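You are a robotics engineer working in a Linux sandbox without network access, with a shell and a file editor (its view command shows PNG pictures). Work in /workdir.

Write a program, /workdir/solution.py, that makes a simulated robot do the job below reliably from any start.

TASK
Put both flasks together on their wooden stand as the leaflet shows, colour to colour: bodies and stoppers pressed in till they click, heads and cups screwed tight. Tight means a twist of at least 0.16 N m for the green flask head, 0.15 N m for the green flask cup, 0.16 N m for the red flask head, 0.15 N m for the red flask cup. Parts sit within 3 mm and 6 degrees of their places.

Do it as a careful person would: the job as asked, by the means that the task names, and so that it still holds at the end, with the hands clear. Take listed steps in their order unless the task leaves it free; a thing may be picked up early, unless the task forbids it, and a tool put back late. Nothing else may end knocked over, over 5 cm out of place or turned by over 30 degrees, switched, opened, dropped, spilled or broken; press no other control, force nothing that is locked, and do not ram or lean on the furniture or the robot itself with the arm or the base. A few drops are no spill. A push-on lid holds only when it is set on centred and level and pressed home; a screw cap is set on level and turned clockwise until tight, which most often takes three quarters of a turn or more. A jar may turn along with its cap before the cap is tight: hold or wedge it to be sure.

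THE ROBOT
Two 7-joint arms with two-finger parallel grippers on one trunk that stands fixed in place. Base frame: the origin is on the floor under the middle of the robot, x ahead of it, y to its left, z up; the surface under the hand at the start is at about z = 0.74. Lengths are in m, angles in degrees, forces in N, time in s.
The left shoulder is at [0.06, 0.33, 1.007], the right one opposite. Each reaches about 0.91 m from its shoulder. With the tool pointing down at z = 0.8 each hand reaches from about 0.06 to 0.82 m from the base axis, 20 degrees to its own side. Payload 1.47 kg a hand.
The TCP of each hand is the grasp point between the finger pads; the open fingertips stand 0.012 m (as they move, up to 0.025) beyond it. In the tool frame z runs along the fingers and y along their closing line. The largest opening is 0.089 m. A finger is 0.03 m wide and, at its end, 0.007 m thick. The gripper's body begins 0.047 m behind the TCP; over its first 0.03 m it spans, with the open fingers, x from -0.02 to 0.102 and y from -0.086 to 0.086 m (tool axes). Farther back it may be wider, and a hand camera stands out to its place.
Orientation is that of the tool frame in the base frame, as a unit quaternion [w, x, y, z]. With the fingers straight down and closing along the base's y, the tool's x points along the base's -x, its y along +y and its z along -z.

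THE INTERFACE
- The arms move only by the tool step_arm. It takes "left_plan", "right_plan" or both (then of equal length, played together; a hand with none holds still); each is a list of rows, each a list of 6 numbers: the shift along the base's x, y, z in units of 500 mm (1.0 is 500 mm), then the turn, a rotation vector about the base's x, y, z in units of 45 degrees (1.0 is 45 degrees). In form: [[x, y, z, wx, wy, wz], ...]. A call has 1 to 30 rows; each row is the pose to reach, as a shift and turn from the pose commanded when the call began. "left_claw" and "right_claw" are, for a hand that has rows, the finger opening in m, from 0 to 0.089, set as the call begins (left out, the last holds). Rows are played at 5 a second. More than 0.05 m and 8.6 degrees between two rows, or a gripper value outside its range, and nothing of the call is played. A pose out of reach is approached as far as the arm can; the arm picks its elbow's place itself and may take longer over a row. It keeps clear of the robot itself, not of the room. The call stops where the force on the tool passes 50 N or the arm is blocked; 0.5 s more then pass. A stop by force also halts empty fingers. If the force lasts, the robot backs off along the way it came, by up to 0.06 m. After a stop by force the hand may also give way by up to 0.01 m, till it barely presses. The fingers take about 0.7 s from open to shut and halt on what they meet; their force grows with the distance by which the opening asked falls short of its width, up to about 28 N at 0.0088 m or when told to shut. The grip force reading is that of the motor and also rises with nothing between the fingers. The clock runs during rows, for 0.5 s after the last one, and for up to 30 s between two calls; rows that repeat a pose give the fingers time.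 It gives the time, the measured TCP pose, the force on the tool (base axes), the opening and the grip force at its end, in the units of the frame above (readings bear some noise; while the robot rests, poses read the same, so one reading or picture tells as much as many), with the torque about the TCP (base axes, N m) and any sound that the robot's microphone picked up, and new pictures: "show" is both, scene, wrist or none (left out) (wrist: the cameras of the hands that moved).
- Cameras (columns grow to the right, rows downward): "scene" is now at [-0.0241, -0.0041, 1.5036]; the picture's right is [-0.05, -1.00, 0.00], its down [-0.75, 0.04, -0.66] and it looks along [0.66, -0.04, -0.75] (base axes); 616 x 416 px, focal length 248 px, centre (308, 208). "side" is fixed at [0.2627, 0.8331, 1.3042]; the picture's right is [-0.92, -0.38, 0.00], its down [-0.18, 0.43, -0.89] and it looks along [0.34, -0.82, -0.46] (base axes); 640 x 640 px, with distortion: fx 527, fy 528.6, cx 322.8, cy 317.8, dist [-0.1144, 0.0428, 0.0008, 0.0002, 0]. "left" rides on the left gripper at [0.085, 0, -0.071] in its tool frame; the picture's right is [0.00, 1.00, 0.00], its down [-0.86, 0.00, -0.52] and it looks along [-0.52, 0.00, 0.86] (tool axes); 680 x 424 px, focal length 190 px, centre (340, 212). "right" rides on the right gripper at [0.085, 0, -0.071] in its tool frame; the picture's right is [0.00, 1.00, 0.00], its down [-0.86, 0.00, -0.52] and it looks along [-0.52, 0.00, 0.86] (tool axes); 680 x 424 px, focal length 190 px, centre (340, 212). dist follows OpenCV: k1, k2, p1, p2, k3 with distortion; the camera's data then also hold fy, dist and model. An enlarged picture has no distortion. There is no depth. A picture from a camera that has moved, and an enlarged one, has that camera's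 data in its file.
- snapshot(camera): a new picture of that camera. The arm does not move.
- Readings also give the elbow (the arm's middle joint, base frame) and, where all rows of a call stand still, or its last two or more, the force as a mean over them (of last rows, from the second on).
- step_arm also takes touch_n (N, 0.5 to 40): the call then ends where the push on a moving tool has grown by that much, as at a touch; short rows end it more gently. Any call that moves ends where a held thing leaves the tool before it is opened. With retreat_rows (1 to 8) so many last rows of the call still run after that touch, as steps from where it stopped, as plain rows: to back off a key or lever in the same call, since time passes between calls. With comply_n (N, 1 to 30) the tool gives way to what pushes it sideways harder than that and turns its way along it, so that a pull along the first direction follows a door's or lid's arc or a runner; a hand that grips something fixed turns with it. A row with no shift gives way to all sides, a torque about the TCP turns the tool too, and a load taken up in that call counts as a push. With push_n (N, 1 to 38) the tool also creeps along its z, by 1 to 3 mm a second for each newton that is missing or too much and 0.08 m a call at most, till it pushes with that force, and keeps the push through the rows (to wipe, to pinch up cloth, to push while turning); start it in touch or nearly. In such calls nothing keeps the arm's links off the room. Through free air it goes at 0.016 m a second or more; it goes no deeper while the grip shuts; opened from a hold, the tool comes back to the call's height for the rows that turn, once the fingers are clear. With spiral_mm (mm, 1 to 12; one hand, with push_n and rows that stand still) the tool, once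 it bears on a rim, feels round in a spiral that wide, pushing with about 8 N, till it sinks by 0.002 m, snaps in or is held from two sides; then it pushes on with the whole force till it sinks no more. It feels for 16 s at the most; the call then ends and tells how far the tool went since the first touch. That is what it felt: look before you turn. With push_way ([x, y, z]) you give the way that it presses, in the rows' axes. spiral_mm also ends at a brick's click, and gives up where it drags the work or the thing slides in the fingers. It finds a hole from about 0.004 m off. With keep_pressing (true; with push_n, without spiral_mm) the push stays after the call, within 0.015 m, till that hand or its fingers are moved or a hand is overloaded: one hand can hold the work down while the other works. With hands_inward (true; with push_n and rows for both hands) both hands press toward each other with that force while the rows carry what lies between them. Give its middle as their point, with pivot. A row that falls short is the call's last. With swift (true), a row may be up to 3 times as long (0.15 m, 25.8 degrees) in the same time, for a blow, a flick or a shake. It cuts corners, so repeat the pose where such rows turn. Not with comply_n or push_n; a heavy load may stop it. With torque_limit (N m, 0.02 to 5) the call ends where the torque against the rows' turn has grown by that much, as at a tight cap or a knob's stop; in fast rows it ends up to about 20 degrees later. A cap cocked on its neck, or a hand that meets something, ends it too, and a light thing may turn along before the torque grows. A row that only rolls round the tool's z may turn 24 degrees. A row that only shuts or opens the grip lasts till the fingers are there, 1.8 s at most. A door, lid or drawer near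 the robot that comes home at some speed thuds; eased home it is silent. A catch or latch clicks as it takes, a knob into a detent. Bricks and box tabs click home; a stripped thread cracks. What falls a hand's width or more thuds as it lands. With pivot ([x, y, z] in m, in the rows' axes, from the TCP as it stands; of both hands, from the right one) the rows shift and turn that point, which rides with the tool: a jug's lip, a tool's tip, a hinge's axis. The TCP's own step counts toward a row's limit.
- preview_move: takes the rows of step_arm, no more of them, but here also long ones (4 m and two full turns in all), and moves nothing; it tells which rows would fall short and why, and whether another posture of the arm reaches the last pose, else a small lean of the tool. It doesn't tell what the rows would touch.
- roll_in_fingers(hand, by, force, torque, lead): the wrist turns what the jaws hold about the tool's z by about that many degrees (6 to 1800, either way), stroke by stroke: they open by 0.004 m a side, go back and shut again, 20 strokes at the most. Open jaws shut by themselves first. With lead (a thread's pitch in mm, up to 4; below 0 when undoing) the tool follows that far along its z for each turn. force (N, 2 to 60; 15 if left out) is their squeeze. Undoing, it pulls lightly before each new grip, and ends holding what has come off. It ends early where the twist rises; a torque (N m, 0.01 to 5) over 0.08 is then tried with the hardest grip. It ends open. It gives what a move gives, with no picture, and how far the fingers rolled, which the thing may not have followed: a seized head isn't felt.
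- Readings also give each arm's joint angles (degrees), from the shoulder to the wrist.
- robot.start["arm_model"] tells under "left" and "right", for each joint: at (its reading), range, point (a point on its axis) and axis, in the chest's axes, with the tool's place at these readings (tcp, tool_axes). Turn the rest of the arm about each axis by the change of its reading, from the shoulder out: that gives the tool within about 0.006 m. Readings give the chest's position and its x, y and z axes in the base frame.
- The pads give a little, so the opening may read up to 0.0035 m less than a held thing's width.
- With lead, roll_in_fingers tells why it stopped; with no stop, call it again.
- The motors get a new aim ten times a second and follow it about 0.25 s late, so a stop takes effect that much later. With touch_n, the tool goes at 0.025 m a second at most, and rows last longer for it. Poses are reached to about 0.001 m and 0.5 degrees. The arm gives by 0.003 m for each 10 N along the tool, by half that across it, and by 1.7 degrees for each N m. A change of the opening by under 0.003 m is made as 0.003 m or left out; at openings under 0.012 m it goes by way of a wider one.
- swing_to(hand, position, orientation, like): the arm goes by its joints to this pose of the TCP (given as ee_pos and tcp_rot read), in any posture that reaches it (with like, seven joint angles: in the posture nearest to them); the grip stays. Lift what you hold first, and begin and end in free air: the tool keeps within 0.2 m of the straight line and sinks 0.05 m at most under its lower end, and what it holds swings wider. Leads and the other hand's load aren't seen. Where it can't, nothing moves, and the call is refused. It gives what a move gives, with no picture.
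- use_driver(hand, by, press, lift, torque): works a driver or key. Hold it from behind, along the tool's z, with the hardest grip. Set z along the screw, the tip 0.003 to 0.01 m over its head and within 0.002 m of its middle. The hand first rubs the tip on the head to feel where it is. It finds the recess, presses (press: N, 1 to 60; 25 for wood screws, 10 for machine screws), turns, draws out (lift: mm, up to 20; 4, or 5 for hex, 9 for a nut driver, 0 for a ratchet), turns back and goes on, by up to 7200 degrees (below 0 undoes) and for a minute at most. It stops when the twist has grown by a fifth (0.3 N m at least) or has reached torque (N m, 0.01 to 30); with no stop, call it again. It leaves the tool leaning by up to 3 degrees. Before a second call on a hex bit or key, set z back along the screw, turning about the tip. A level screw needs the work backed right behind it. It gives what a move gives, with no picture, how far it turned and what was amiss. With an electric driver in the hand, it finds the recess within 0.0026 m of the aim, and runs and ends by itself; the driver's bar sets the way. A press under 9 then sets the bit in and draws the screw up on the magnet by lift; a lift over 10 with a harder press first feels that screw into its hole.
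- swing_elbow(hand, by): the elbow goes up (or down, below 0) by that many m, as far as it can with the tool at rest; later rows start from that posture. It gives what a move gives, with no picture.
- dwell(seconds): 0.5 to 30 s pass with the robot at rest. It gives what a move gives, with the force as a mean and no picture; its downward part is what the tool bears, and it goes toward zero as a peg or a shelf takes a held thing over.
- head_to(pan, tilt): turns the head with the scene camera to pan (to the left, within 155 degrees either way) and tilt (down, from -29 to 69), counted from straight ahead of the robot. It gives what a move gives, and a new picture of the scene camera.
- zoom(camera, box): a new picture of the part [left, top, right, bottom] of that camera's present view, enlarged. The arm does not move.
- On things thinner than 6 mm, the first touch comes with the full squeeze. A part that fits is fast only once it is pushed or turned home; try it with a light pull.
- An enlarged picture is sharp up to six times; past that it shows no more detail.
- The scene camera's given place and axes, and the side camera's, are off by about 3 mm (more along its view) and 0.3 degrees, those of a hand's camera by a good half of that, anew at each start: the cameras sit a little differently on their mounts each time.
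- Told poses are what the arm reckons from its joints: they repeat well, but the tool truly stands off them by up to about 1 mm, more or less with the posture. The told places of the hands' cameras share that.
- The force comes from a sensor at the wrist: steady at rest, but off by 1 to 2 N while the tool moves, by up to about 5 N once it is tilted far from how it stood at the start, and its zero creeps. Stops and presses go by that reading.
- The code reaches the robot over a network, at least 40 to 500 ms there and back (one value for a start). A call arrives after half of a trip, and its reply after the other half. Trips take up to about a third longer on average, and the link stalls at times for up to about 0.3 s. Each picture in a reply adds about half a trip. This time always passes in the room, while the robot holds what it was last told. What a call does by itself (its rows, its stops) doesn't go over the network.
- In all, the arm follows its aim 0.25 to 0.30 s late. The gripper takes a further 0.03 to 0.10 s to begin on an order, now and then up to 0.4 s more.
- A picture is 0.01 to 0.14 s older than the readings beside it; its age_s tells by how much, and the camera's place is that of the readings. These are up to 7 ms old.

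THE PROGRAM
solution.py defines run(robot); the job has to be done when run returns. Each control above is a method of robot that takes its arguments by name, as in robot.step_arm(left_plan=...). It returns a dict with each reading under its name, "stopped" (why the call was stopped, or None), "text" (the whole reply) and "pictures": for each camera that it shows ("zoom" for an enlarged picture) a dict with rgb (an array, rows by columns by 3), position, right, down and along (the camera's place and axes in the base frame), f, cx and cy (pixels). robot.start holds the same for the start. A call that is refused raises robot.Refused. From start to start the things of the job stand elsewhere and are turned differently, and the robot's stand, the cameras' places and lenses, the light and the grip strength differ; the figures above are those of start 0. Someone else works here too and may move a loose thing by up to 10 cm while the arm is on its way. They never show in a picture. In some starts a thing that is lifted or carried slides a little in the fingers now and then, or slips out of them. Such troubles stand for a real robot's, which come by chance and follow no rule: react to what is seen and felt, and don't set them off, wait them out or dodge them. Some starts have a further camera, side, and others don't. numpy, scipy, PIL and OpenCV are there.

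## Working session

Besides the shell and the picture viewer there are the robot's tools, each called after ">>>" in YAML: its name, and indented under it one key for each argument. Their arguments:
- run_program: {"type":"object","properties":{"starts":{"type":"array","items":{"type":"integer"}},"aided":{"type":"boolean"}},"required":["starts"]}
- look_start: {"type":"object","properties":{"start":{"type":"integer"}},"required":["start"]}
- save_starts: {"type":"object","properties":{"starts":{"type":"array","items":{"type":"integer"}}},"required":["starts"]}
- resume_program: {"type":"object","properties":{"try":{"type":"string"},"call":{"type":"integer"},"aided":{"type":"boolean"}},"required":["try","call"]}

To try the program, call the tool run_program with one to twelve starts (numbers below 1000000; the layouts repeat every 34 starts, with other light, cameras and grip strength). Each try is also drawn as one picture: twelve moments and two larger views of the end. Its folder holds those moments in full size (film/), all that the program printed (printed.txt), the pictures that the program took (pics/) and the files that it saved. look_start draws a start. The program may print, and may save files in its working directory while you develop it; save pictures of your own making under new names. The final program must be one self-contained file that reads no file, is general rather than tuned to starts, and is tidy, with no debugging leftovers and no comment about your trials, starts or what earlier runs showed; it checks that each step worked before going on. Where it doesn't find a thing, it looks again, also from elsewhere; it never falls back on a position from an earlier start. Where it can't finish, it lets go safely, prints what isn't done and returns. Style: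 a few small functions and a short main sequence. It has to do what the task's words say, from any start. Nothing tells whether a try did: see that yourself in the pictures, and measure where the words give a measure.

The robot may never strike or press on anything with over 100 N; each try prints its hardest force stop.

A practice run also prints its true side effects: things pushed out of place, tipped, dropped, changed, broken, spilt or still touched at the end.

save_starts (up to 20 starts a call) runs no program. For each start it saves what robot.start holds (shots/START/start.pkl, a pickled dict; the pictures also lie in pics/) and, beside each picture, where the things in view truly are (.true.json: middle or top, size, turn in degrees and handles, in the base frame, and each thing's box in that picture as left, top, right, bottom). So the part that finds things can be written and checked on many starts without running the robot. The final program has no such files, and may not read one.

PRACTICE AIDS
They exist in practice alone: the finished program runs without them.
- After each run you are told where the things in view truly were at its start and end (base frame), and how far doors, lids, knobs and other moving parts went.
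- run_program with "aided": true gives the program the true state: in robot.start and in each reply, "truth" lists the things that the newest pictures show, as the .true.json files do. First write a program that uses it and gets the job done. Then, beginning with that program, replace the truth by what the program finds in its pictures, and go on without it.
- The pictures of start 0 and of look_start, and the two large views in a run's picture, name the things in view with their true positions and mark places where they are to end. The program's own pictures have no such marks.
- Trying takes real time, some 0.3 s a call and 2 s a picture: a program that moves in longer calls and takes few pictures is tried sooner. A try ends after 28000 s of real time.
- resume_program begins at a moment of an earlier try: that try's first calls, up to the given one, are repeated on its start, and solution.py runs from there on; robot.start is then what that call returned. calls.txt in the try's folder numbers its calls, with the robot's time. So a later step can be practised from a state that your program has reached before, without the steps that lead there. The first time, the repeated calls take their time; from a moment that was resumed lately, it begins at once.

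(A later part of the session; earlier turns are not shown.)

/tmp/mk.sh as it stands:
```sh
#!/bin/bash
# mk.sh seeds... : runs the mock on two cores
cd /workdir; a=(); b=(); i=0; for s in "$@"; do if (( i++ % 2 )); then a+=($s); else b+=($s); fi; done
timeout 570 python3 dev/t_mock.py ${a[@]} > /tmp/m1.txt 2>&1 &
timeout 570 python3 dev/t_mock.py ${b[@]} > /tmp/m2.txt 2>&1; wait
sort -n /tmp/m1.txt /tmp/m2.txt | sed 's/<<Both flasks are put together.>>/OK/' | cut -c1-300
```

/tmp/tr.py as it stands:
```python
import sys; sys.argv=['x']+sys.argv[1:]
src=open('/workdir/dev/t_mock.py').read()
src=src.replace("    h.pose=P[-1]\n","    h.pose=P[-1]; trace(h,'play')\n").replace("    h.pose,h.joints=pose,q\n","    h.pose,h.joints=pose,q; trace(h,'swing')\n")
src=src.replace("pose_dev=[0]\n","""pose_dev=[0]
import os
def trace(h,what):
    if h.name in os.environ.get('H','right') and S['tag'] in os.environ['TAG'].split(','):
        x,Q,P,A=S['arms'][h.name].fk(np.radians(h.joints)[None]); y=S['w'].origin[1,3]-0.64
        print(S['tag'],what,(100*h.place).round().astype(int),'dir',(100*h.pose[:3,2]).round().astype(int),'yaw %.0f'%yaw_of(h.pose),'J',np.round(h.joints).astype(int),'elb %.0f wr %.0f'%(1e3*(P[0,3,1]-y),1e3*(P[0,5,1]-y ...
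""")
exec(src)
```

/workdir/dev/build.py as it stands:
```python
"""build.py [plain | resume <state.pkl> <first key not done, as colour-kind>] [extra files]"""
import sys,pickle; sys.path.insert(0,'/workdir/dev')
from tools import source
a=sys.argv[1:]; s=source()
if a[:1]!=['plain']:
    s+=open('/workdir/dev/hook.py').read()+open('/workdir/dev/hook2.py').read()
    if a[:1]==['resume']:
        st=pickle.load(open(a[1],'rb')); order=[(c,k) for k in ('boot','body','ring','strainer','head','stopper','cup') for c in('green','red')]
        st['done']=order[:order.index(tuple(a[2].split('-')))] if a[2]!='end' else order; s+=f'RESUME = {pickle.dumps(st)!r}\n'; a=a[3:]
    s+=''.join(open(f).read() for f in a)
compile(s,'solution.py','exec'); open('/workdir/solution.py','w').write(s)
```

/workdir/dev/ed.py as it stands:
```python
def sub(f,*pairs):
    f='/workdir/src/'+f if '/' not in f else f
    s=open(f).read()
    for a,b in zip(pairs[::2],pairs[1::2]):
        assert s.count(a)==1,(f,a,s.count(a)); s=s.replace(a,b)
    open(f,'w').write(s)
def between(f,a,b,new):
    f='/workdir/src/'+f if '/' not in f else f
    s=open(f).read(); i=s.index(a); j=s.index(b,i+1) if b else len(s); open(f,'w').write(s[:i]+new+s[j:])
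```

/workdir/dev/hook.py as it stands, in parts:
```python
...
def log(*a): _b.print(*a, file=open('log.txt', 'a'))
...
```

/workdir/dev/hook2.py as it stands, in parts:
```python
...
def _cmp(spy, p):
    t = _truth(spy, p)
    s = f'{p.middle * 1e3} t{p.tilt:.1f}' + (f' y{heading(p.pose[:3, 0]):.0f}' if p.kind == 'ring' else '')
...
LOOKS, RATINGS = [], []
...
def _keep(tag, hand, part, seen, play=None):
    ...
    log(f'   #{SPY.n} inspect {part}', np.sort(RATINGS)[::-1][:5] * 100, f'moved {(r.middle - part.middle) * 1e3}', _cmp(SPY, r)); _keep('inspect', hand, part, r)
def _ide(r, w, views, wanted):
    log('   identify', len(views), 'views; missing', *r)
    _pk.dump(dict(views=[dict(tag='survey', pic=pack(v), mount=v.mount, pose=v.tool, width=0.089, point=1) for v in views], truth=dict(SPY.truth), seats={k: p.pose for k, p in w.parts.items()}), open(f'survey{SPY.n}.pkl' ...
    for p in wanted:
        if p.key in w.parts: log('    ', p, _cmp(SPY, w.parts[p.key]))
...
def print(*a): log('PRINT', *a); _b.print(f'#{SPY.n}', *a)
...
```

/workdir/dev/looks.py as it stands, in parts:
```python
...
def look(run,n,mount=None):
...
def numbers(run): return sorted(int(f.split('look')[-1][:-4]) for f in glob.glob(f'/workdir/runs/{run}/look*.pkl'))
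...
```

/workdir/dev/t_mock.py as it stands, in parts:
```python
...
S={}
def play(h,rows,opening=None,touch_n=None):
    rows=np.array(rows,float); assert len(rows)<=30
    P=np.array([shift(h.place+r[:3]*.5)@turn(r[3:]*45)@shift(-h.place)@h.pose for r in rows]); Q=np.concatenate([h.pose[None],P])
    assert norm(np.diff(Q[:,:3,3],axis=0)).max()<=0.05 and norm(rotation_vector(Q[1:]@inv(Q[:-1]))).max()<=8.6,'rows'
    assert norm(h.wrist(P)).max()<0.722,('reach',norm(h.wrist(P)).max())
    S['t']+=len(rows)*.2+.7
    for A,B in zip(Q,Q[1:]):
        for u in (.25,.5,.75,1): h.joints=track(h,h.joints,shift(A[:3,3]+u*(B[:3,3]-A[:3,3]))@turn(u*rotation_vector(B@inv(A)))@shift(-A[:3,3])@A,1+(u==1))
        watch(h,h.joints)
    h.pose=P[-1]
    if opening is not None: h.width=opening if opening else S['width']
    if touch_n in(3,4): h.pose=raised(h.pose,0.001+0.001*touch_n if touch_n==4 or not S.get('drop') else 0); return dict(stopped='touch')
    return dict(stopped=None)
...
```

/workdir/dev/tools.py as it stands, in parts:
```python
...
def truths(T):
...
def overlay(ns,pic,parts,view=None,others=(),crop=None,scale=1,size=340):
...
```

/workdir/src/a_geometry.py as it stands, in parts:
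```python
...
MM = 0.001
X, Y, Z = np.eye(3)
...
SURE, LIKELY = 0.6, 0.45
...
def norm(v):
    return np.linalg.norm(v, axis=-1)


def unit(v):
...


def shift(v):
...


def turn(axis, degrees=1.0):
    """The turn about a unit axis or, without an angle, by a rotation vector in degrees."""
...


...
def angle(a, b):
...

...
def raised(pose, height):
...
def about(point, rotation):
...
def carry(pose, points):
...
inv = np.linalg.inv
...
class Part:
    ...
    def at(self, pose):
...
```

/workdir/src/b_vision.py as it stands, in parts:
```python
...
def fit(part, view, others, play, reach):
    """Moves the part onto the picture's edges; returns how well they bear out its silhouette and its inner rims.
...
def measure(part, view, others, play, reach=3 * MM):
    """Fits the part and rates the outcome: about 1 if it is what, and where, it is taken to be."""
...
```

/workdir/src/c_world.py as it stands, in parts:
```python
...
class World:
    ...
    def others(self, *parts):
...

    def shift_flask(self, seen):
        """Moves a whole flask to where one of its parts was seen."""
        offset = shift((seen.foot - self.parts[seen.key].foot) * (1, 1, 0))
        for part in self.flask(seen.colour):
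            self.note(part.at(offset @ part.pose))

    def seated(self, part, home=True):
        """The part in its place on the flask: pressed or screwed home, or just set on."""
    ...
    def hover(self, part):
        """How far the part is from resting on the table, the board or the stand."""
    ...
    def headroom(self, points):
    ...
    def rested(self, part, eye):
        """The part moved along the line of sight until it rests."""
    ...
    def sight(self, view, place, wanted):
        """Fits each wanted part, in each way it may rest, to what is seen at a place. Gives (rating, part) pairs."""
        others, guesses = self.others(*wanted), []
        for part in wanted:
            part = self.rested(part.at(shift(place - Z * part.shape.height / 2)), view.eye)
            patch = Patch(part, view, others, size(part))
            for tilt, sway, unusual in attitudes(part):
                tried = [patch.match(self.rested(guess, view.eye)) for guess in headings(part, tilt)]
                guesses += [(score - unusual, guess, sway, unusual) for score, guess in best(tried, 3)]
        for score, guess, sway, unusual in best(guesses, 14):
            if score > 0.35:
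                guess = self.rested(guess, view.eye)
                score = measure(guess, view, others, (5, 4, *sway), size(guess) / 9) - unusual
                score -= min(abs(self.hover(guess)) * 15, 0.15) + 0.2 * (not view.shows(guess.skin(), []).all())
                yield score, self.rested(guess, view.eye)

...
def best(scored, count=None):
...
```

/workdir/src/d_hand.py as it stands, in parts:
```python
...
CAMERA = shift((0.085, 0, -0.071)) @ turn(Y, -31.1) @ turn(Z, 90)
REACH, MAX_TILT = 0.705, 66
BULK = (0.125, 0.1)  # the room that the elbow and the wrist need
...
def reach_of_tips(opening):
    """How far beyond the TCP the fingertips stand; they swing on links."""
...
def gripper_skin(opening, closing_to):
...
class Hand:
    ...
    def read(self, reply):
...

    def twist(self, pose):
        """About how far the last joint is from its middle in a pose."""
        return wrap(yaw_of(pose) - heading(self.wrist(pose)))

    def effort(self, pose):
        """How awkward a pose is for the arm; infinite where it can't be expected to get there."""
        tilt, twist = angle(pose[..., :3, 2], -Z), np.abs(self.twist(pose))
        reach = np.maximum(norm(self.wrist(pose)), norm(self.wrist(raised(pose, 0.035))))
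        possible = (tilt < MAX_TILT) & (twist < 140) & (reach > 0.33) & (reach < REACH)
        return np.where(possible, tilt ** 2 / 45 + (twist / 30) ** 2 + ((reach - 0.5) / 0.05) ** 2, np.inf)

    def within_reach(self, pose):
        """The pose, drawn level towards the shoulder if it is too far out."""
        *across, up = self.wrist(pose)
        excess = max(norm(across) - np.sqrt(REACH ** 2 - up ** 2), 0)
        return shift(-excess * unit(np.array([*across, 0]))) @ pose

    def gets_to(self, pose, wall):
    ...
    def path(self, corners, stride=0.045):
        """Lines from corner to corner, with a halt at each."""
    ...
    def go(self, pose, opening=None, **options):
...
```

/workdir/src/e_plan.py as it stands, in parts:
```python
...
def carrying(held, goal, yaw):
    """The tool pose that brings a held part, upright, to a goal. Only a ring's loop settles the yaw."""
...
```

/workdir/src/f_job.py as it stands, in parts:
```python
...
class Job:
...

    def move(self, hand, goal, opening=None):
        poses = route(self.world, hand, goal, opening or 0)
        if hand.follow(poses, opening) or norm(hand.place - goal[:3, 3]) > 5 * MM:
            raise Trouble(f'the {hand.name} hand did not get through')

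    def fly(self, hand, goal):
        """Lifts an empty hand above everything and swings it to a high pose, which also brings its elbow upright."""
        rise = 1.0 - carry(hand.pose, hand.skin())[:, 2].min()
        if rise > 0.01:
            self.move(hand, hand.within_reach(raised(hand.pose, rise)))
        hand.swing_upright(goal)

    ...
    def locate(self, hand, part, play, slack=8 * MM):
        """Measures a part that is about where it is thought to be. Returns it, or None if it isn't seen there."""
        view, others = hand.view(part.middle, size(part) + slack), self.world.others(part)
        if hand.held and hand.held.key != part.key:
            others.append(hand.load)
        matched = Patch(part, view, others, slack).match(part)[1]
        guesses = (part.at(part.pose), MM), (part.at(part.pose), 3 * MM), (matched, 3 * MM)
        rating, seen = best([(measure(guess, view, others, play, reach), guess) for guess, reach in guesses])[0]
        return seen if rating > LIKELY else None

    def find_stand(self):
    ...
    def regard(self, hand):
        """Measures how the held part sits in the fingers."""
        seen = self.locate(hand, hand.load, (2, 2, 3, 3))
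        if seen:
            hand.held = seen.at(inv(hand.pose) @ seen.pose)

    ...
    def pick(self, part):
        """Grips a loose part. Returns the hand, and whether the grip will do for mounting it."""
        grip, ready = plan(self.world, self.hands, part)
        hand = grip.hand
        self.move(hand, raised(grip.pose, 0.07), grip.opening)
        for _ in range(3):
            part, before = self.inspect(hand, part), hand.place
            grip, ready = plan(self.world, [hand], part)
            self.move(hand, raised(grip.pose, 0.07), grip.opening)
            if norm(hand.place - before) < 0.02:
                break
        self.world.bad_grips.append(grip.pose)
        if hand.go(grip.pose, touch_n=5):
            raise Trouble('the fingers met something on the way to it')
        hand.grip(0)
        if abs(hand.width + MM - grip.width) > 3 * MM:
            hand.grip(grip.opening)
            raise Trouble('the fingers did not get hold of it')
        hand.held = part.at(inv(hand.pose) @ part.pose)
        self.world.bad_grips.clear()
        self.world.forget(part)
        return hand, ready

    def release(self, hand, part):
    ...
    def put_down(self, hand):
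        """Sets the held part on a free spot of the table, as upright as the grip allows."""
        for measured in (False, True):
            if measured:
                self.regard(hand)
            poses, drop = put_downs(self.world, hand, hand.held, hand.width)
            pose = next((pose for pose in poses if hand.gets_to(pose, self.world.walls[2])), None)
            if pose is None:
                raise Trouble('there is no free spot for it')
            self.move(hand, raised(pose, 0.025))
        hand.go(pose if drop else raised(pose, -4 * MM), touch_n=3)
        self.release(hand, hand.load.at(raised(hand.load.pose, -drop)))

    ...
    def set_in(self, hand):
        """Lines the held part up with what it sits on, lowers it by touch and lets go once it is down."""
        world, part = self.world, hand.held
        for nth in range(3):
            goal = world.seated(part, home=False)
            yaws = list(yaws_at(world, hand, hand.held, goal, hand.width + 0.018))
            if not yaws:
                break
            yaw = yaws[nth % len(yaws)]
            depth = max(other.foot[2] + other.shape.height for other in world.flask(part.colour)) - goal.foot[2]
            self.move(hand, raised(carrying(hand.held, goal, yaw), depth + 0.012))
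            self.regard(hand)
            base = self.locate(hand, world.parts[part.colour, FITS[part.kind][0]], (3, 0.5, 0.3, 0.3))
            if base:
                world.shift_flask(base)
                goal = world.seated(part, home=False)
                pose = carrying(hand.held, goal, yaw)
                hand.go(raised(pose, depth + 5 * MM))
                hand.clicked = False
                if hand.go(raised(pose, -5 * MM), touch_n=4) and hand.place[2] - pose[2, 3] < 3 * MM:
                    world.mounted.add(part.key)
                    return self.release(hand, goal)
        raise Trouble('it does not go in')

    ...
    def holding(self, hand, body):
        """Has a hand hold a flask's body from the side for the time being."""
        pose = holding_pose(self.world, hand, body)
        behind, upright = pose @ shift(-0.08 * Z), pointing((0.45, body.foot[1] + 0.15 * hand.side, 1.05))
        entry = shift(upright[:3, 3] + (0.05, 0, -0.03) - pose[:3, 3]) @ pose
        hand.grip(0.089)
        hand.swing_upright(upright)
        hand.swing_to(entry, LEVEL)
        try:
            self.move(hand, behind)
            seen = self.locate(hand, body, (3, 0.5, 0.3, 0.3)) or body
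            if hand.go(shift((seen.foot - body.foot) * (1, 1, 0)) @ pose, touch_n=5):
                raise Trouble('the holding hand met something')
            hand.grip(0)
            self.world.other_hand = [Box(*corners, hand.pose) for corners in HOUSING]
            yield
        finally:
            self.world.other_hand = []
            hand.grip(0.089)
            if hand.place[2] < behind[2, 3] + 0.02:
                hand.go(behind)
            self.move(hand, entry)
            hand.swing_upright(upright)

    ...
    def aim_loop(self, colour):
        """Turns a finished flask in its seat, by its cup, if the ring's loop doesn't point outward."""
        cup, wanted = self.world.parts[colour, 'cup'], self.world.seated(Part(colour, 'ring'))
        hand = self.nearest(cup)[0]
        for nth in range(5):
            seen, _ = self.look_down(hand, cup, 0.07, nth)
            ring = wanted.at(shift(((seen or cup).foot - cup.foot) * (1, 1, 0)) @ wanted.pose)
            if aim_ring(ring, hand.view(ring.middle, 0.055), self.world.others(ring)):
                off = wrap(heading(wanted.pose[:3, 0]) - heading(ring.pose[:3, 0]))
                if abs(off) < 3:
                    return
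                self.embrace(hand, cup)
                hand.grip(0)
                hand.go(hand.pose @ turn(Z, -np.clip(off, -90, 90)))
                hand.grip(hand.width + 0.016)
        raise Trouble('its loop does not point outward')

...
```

View /tmp/o.png

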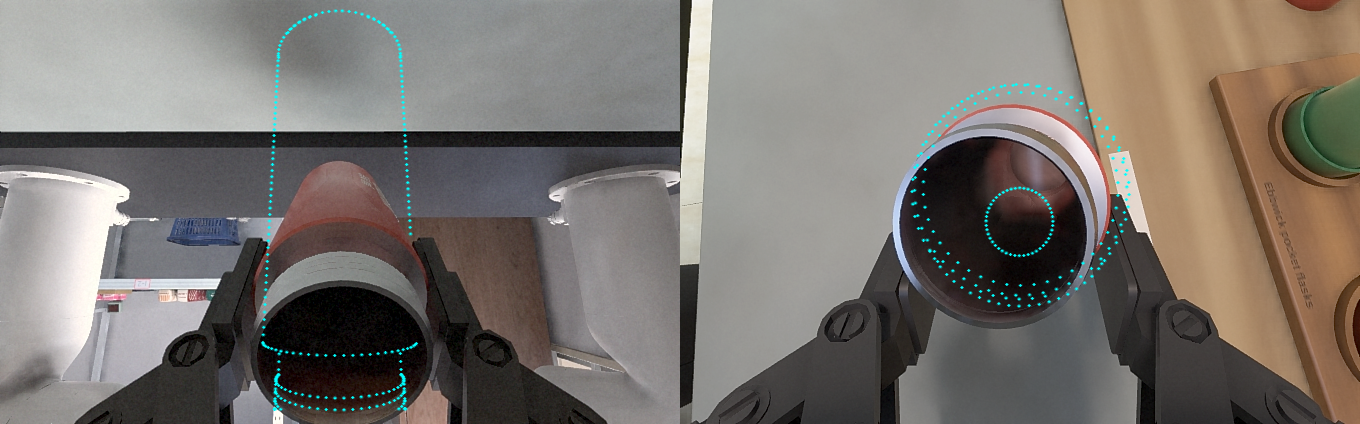

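```bash
cd /workdir; python3 - <<'E'
import sys; sys.path.insert(0,'dev')
from ed import *
sub('d_hand.py','REACH, MAX_TILT = 0.705, 66','REACH, MAX_TILT = 0.632, 66',
'''    def twist(self, pose):''','''    def stretch(self, pose):
        """How far the arm spans to its last joint but one, which lies beside the tool's axis."""
        wrist, axis = self.wrist(pose), pose[..., :3, 2]
        return np.hypot(np.sum(wrist * axis, -1), norm(np.cross(wrist, axis)) - 0.076)

    def twist(self, pose):''',
'''        reach = np.maximum(norm(self.wrist(pose)), norm(self.wrist(raised(pose, 0.035))))
        possible = (tilt < MAX_TILT) & (twist < 140) & (reach > 0.33) & (reach < REACH)
        return np.where(possible, tilt ** 2 / 45 + (twist / 30) ** 2 + ((reach - 0.5) / 0.05) ** 2, np.inf)
''','''        reach = np.maximum(self.stretch(pose), self.stretch(raised(pose, 0.035)))
        possible = (tilt < MAX_TILT) & (twist < 140) & (reach > 0.26) & (reach < REACH)
        return np.where(possible, tilt ** 2 / 45 + (twist / 30) ** 2 + ((reach - 0.43) / 0.05) ** 2, np.inf)
''','''        *across, up = self.wrist(pose)
        excess = max(norm(across) - np.sqrt(REACH ** 2 - up ** 2), 0)
        return shift(-excess * unit(np.array([*across, 0]))) @ pose
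''','''        for _ in range(3):
            pose = shift(min(REACH - self.stretch(pose), 0) * unit(self.wrist(pose) * (1, 1, 0))) @ pose
        return pose
''')
sub('f_job.py','''    def move(self, hand, goal, opening=None):''','''    def move(self, hand, goal, opening=None, leeway=5 * MM):''','goal[:3, 3]) > 5 * MM:','goal[:3, 3]) > leeway:',
'hand.within_reach(raised(hand.pose, rise)))','hand.within_reach(raised(hand.pose, rise)), leeway=0.04)',
'''        rating, seen = best([(measure(guess, view, others, play, reach), guess) for guess, reach in guesses])[0]
        return seen if rating > LIKELY else None
''','''        fits = [(measure(guess, view, others, play, reach), guess) for guess, reach in guesses]
        leeway = np.array([play[0], play[0], play[1]]) * MM
        rating, seen = max(fits, key=lambda pair: pair[0] - 0.02 * norm((pair[1].middle - part.middle) / leeway) ** 2)
        return seen if rating > LIKELY else None
''',
'''        """Measures how the held part sits in the fingers."""
        seen = self.locate(hand, hand.load, (2, 2, 3, 3))
        if seen:
''','''        """Measures how the held part sits in the fingers, between which it may have swivelled."""
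        load, play = hand.load, (2, 2, 3, 3)
        seen = self.locate(hand, load, play)
        if seen is None:
            view, pinch = hand.view(), load.foot + load.axis * ((hand.place - load.foot) @ load.axis)
            guesses = [load.at(pose @ load.pose) for pose in about(pinch, turn(hand.pose[:3, 1], np.arange(-90, 91, 6)))]
            fits = [(measure(guess, view, self.world.others(), (5, 5, 5, 5), 6 * MM), guess) for guess in guesses]
            seen = self.locate(hand, best(fits)[0][1], play)
        if seen:
''',
'''        hand.go(pose if drop else raised(pose, -4 * MM), touch_n=3)
''','''        spare = self.world.headroom(carry(pose, gripper_skin(hand.width + 0.018, hand.width))) - 1.5 * MM
        hand.go(raised(pose, -spare), touch_n=3)
''',
'''            self.move(hand, raised(carrying(hand.held, goal, yaw), depth + 0.012))
''','''            beside = shift(-0.045 * X * (part.kind == 'body'))  # a body would hide its boot
            self.move(hand, raised(carrying(hand.held, goal, yaw), depth + 0.012) @ beside)
''','''                world.shift_flask(base)
                goal = world.seated(part, home=False)
                pose''','''                goal = goal.at(world.offset(base) @ goal.pose)
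                pose''','''                    world.mounted.add(part.key)
                    return self.release(hand, goal)''','''                    world.shift_flask(base)
                    world.mounted.add(part.key)
                    return self.release(hand, goal)''')
sub('c_world.py','''    def shift_flask(self, seen):
        """Moves a whole flask to where one of its parts was seen."""
        offset = shift((seen.foot - self.parts[seen.key].foot) * (1, 1, 0))
''','''    def offset(self, seen):
        """The level shift from where a part was thought to be to where it is seen."""
        return shift((seen.foot - self.parts[seen.key].foot) * (1, 1, 0))

    def shift_flask(self, seen):
        """Moves a whole flask to where one of its parts was seen."""
        offset = self.offset(seen)
''','''        for part in wanted:
            part = self.rested(part.at(shift(place''','''        for part in wanted:
            if part.pose is not None:
                guesses.append((1, part.at(part.pose), (3, 3), 0.1))
            part = self.rested(part.at(shift(place''')
sub('f_job.py','shift((seen.foot - body.foot) * (1, 1, 0)) @ pose','self.world.offset(seen) @ pose','shift(((seen or cup).foot - cup.foot) * (1, 1, 0)) @ wanted.pose','self.world.offset(seen or cup) @ wanted.pose')
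sub('/workdir/dev/t_mock.py',"assert norm(h.wrist(P)).max()<0.722,('reach',norm(h.wrist(P)).max())","assert h.stretch(P).max()<0.645,('reach',h.stretch(P).max())",
"if touch_n in(3,4): h.pose=raised(h.pose,0.001+0.001*touch_n if touch_n==4 or not S.get('drop') else 0); return","if touch_n in(3,4): h.pose=raised(h.pose,0.005 if touch_n==4 else max(-S['w'].hover(h.load),0)); return")
E
cat > /tmp/i2.py <<'E'
import sys; sys.path.insert(0,'/workdir/dev')
from looks import *
ims=[]
for run,n in (('024_start17',180),('024_start28',159)):
    d,v,load,o=look(run,n); T=d['pose']; t0=time.time()
    pinch=load.foot+load.axis*((T[:3,3]-load.foot)@load.axis)
    G=[load.at(pose@load.pose) for pose in about(pinch,turn(T[:3,1],np.arange(-90,91,6)))]
    F=[(measure(g,v,o,(5,5,5,5),6*MM),g) for g in G]; print(np.array([f[0] for f in F])*100)
    g=best(F)[0][1]; r=measure(g,v,o,(2,2,3,3)); print(r,g.tilt,(g.middle-truths(d['truth'])[g.key][0])*1e3,time.time()-t0)
    ims.append(cv2.resize(overlay(ns,v.picture,[g],v,o),(680,424)))
cv2.imwrite('/tmp/o.png',np.hstack(ims)[...,::-1])
E
python3 /tmp/i2.py
```

```text
[ -1.8  -3.9   4.4   3.5   5.2  23.4  19.9  12.8  17.8  11.    7.5   9.4   9.   10.9  11.   10.7   6.    9.3  10.8  10.6  14.2  17.3  16.9  26.3  22.9  16.4  11.5  15.6 -12.5 -10.7   7.3]
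0.20597029322027624 46.675038534016 [46.5 -0.5  4.6] 0.7410898208618164
[  7.7   3.8   0.2  -9.4 -15.9  -9.1 -17.9 -18.9 -17.6 -16.4 -11.9  -7.6  -5.2   1.3  15.5   8.3  11.8  42.7  19.   11.7   2.   -2.3  -5.5  -0.7   3.3  -4.   -5.5  -0.    0.8  -5.    0.6]
0.44977478578698976 13.930519178476336 [-3.4 -4.3 -0.8] 1.155782699584961
```

View /tmp/o.png

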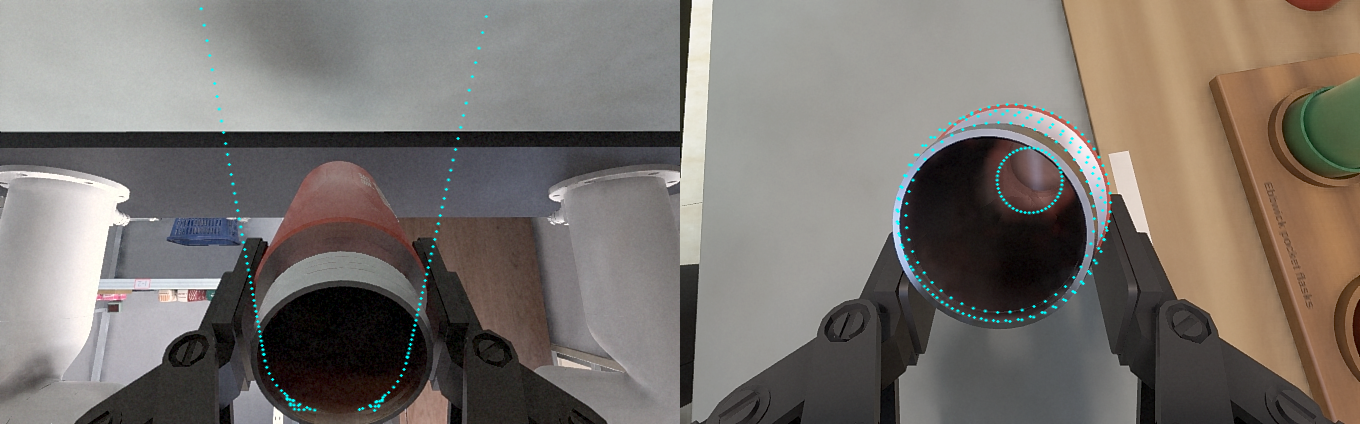

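```bash
cd /workdir; cat > /tmp/i3.py <<'E'
import sys; sys.path.insert(0,'/workdir/dev')
from looks import *
ims=[]
for run,n in (('024_start17',180),('024_start28',159)):
    d,v,load,o=look(run,n); T=d['pose']; t=truths(d['truth'])[load.key]; L=lambda p:carry(inv(T),p[None])[0]*1e3
    print('prior mid',L(load.middle),'axis',load.axis@T[:3,:3]*100,'true mid',L(t[0]),t[1:], 'Z in tool',Z@T[:3,:3]*100)
    G=[]
    for h in range(0,360,3):
        g=load.at(shift(t[0])@turn(Z,h)@turn(Y,t[1])@shift(-Z*load.shape.height/2)); G.append((measure(g,v,o,(1,1,2,2)),g))
    r,g=best(G)[0]; print(r,'axis',g.axis@T[:3,:3]*100,'band mid',L(g.foot+g.axis*.096),L(load.foot+load.axis*.096))
    ims.append(cv2.resize(overlay(ns,v.picture,[g],v,o),(680,424)))
cv2.imwrite('/tmp/o.png',np.hstack(ims)[...,::-1])
E
python3 /tmp/i3.py
```

```text
prior mid [17.7  0.5 33.6] axis [-70.5   0.4 -70.9] true mid [-2.6 -0.4 39.9] (60, 64.0) Z in tool [-70.3   0.3 -71.1]
0.8193293763009589 axis [ 25.9   1.1 -96.6] band mid [ 4.5  0.8 15.7] [ 0.1  0.6 15.9]
prior mid [-5.5  0.1 36.2] axis [ 70.6  -0.  -70.8] true mid [ 4.5  3.7 46.8] (21, 60.0) Z in tool [ 70.4   0.  -71.1]
0.8185939766113808 axis [ 41.7 -14.7 -89.7] band mid [15.7  0.4 23.4] [12.1  0.  18.5]
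```

View /tmp/o.png

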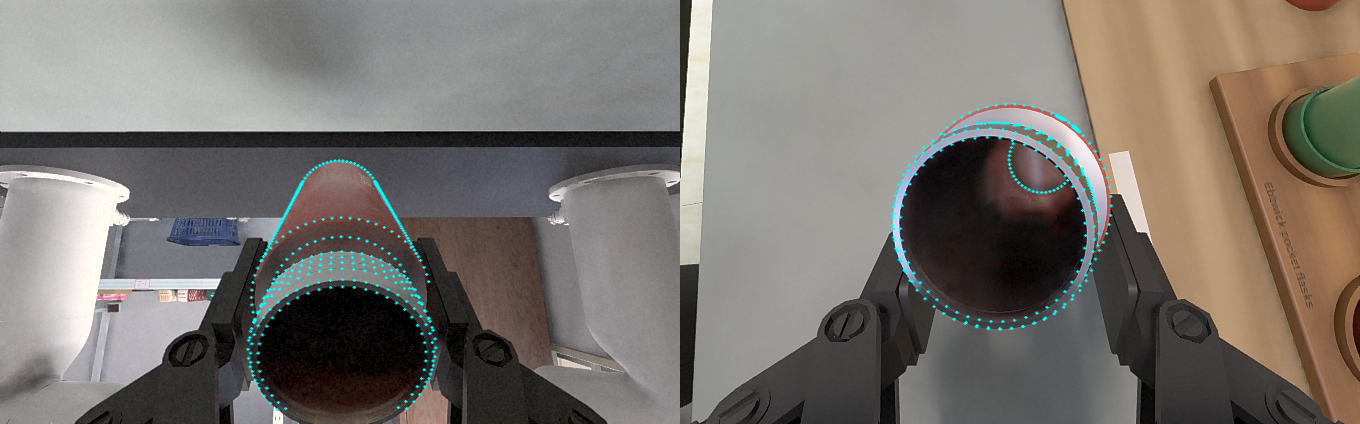

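```bash
cd /workdir; cat > /tmp/i2.py <<'E'
import sys; sys.path.insert(0,'/workdir/dev')
from looks import *
def find(load,v,o,T,w,step,reach,play,back,twice):
    pads=T[:3,3]+T[:3,2]*(reach_of_tips(w)-back)
    pinch=load.foot+load.axis*((pads-load.foot)@load.axis)
    G=[load.at(pose@load.pose) for pose in about(pinch,turn(T[:3,1],np.arange(-90,91,step)))]
    if twice: [fit(g,v,o,play,reach*1.5) for g in G]
    g=best([(measure(g,v,o,play,reach),g) for g in G])[0][1]
    return best([(measure(h,v,o,(2,2,3,3),r),h) for h,r in((g.at(g.pose),MM),(g.at(g.pose),3*MM))])[0]
cases=[look('024_start17',180),look('024_start28',159)]; rng=np.random.default_rng(0)
for run in sorted(f.split('/')[-1] for f in glob.glob('/workdir/runs/024_*')):
    for n in numbers(run):
        d=pickle.load(open(f'/workdir/runs/{run}/look{n}.pkl','rb'))
        if d['play']==(2,2,3,3) and d['key'][1]=='body' and d['seen'] is not None and angle(d['seen'][:3,2],-d['pose'][:3,2])>20:
            d,v,p,o=look(run,n); T=d['pose']; s=p.at(d['seen']); c=s.foot+s.axis*(s.shape.height-.046)+rng.normal(0,.003,3)*(1,1,1)
            cases.append((d,v,s.at(about(c,turn(T[:3,1],rng.choice([-1,1])*rng.uniform(15,60)))@s.pose),o))
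print(len(cases))
for var in eval(sys.argv[1]):
    t0=time.time(); out=[]
    for d,v,load,o in cases:
        r,g=find(load,v,o,d['pose'],d['width'],*var); out.append('%.2f/%.0f'%(r,norm(g.middle-truths(d['truth'])[g.key][0])*1e3))
    print(var,'%.1fs'%((time.time()-t0)/len(cases)),*out,flush=True)
E
python3 /tmp/i2.py "[(6,.006,(5,5,5,5),.008,0),(4,.003,(5,5,5,5),.008,0),(6,.003,(5,5,8,8),.008,1)]" > /tmp/a.txt & python3 /tmp/i2.py "[(6,.003,(5,5,8,8),.008,0),(6,.006,(8,8,8,8),.008,0),(6,.004,(8,8,8,8),.008,1)]" > /tmp/b.txt; wait; cat /tmp/a.txt /tmp/b.txt
```

```text
18
(6, 0.006, (5, 5, 5, 5), 0.008, 0) 1.2s 0.43/14 0.46/6 0.85/1 0.72/3 0.51/3 0.57/1 0.69/2 0.88/1 0.52/5 0.76/1 0.73/0 0.58/2 0.40/12 0.71/1 0.86/1 0.94/3 0.66/2 0.78/2
(4, 0.003, (5, 5, 5, 5), 0.008, 0) 1.9s 0.80/1 0.43/6 0.85/1 0.73/3 0.75/1 0.56/1 0.69/2 0.88/1 0.78/3 0.76/1 0.73/1 0.58/2 0.46/4 0.71/1 0.85/1 0.94/3 0.65/2 0.78/2
(6, 0.003, (5, 5, 8, 8), 0.008, 1) 1.9s 0.42/3 0.42/5 0.85/1 0.73/3 0.55/3 0.51/8 0.69/2 0.88/1 0.63/2 0.76/1 0.73/1 0.38/38 0.65/1 0.71/1 0.86/1 0.94/3 0.48/10 0.78/2
18
(6, 0.003, (5, 5, 8, 8), 0.008, 0) 1.2s 0.42/13 0.19/19 0.85/1 0.73/3 0.75/1 0.69/3 0.69/2 0.88/1 0.79/3 0.75/1 0.72/0 0.40/2 0.65/1 0.71/1 0.86/1 0.94/3 0.65/2 0.78/2
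(6, 0.006, (8, 8, 8, 8), 0.008, 0) 1.3s 0.51/12 0.42/5 0.85/1 0.73/3 0.75/1 0.28/9 0.69/2 0.88/1 0.53/5 0.76/1 0.73/0 0.58/2 0.40/12 0.58/2 0.86/1 0.94/3 0.65/2 0.78/2
(6, 0.004, (8, 8, 8, 8), 0.008, 1) 1.9s 0.55/12 0.42/5 0.85/1 0.72/3 0.36/34 0.49/8 0.45/5 0.88/1 0.52/5 0.76/1 0.73/1 0.36/8 0.50/7 0.58/2 0.85/1 0.94/3 0.52/5 0.78/2
```

```bash
cd /workdir; python3 - <<'E'
import sys; sys.path.insert(0,'dev')
from ed import *
between('f_job.py','            view, pinch = hand.view()','        if seen:\n            hand.held = seen','''            view, pads = hand.view(), hand.place + hand.pose[:3, 2] * (reach_of_tips(hand.width) - 8 * MM)
            pinch = load.foot + load.axis * ((pads - load.foot) @ load.axis)
            guesses = map(load.at, about(pinch, turn(hand.pose[:3, 1], np.arange(-90, 91, 4))) @ load.pose)
            fits = [(measure(guess, view, self.world.others(), (5, 5, 5, 5)), guess) for guess in guesses]
            seen = self.locate(hand, best(fits)[0][1], play)
''')
sub('/workdir/dev/hook2.py','''def _ide(''','''_inspect = Job.inspect
def _insp(job, hand, part):
    try: return _inspect(job, hand, part)
    except Trouble: log(f'   #{SPY.n} inspect {part} FAILED', np.sort(RATINGS)[::-1][:5] * 100, _cmp(SPY, part)); _keep('inspect', hand, part, None); raise
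Job.inspect = _insp
def _ide(''') if 'def _ide(' in open('dev/hook2.py').read() else sub('/workdir/dev/hook.py','''def _ide(''','''_inspect = Job.inspect
def _insp(job, hand, part):
    try: return _inspect(job, hand, part)
    except Trouble: log(f'   #{SPY.n} inspect {part} FAILED', np.sort(RATINGS)[::-1][:5] * 100, _cmp(SPY, part)); _keep('inspect', hand, part, None); raise
Job.inspect = _insp
def _ide(''')
E
python3 dev/build.py; /tmp/mk.sh 30 2 4 5 6 7 8 10 11 12 31 32
```

```text
2 34s t606 swings 63 limit 14 r-headl; J3 -56 calibr; swing 53 r-cup; elbow 225 prep*; wrist 218 search*; OK
4 36s t590 swings 62 limit 13 g-headl; J3 -51 searchl; swing 53 r-cup; elbow 372 search*; wrist 236 search*; OK
5 35s t577 swings 61 limit 13 g-cupr; J3 -47 searchl; swing 38 prep; elbow 322 r-ring; wrist 186 prep*; OK
6 40s t610 swings 63 limit 13 g-cupr; J3 -49 r-bodyr; swing 53 r-cup; elbow 196 prep*; wrist 227 search*; OK
7 38s t585 swings 62 limit 13 g-headl; J3 -56 prepr; swing 53 r-cup; elbow 365 r-head; wrist 236 search*; OK
8 40s t549 swings 60 limit 14 r-headl; J3 -56 calibr; swing 53 r-cup; elbow 163 prep*; wrist 218 search*; OK
10 43s t585 swings 62 limit 13 g-cupr; J3 -54 g-bodyl; swing 53 r-cup; elbow 271 prep*; wrist 227 search*; OK
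11 56s t657 swings 66 limit -8 r-bodyl; J3 -56 calibr; swing 53 r-cup; elbow 233 prep*; wrist 219 search*; OK
12 50s t599 swings 63 limit 13 g-headl; J3 -51 searchl; swing 53 r-cup; elbow 246 prep*; wrist 236 search*; OK
30 63s t702 swings 68 limit -8 r-bodyl; J3 -58 g-bodyl; swing 53 r-cup; elbow 372 search*; wrist 238 search*; OK
31 33s t614 swings 63 limit 14 r-headl; J3 -56 calibr; swing 53 r-cup; elbow 190 prep*; wrist 211 r-body; OK
32 77s t656 swings 66 limit 15 g-headl; J3 -48 prepr; swing 53 r-cup; elbow 292 prep*; wrist 229 r-body; OK
```

```bash
cd /workdir; (H=left TAG=r-body python3 /tmp/tr.py 11 > /tmp/a.txt &  H=left TAG=r-body python3 /tmp/tr.py 30 > /tmp/b.txt; wait); for f in /tmp/a.txt /tmp/b.txt; do uniq $f | head -8 | cut -c1-140; done
```

```text
r-body play [48  2 85] dir [-38 -32 -87] yaw 40 J [ 15  27  13 104  24  64  53] elb 903 wr 750 
r-body play [48  2 78] dir [-38 -32 -87] yaw 40 J [ 16  34  13 105  25  56  50] elb 893 wr 746 
r-body play [46 -3 88] dir [  6 -80 -59] yaw -61 J [  -3   14   37  131   87   34 -106] elb 935 wr 763 red body
r-body play [45 -4 87] dir [ 15 -85 -50] yaw -80 J [  -3   16   37  133  105   34 -145] elb 935 wr 761 red body
r-body play [45 -4 87] dir [ 43 -75 -50] yaw -60 J [   4   12   36  134  146   25 -165] elb 922 wr 731 red body
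r-body play [45 -4 77] dir [ 43 -75 -50] yaw -60 J [   8   29   29  132  153   35 -183] elb 909 wr 742 red body
r-body play [45 -4 84] dir [ 43 -75 -50] yaw -60 J [   5   17   35  134  149   27 -172] elb 920 wr 734 
r-body play [ 45  -4 102] dir [ 43 -75 -50] yaw -60 J [   4  -13   39  135  107   20 -110] elb 929 wr 725 
r-body play [48  2 85] dir [-38 -32 -87] yaw 40 J [ 15  27  13 104  24  64  53] elb 1003 wr 850 
r-body play [48  2 78] dir [-38 -32 -87] yaw 40 J [ 16  34  13 105  25  56  50] elb 993 wr 846 
r-body play [46 -3 88] dir [  6 -80 -59] yaw -61 J [  -3   14   37  131   87   34 -106] elb 1035 wr 863 red body
r-body play [45 -4 87] dir [ 15 -85 -50] yaw -80 J [  -3   16   37  133  105   34 -145] elb 1035 wr 861 red body
r-body play [45 -4 87] dir [ 43 -75 -50] yaw -60 J [   4   12   36  134  146   25 -165] elb 1022 wr 831 red body
r-body play [45 -4 77] dir [ 43 -75 -50] yaw -60 J [   8   29   29  132  153   35 -183] elb 1009 wr 842 red body
r-body play [45 -4 84] dir [ 43 -75 -50] yaw -60 J [   5   17   35  134  149   27 -172] elb 1020 wr 834 
r-body play [ 45  -4 102] dir [ 43 -75 -50] yaw -60 J [   4  -13   39  135  107   20 -110] elb 1029 wr 825 
```

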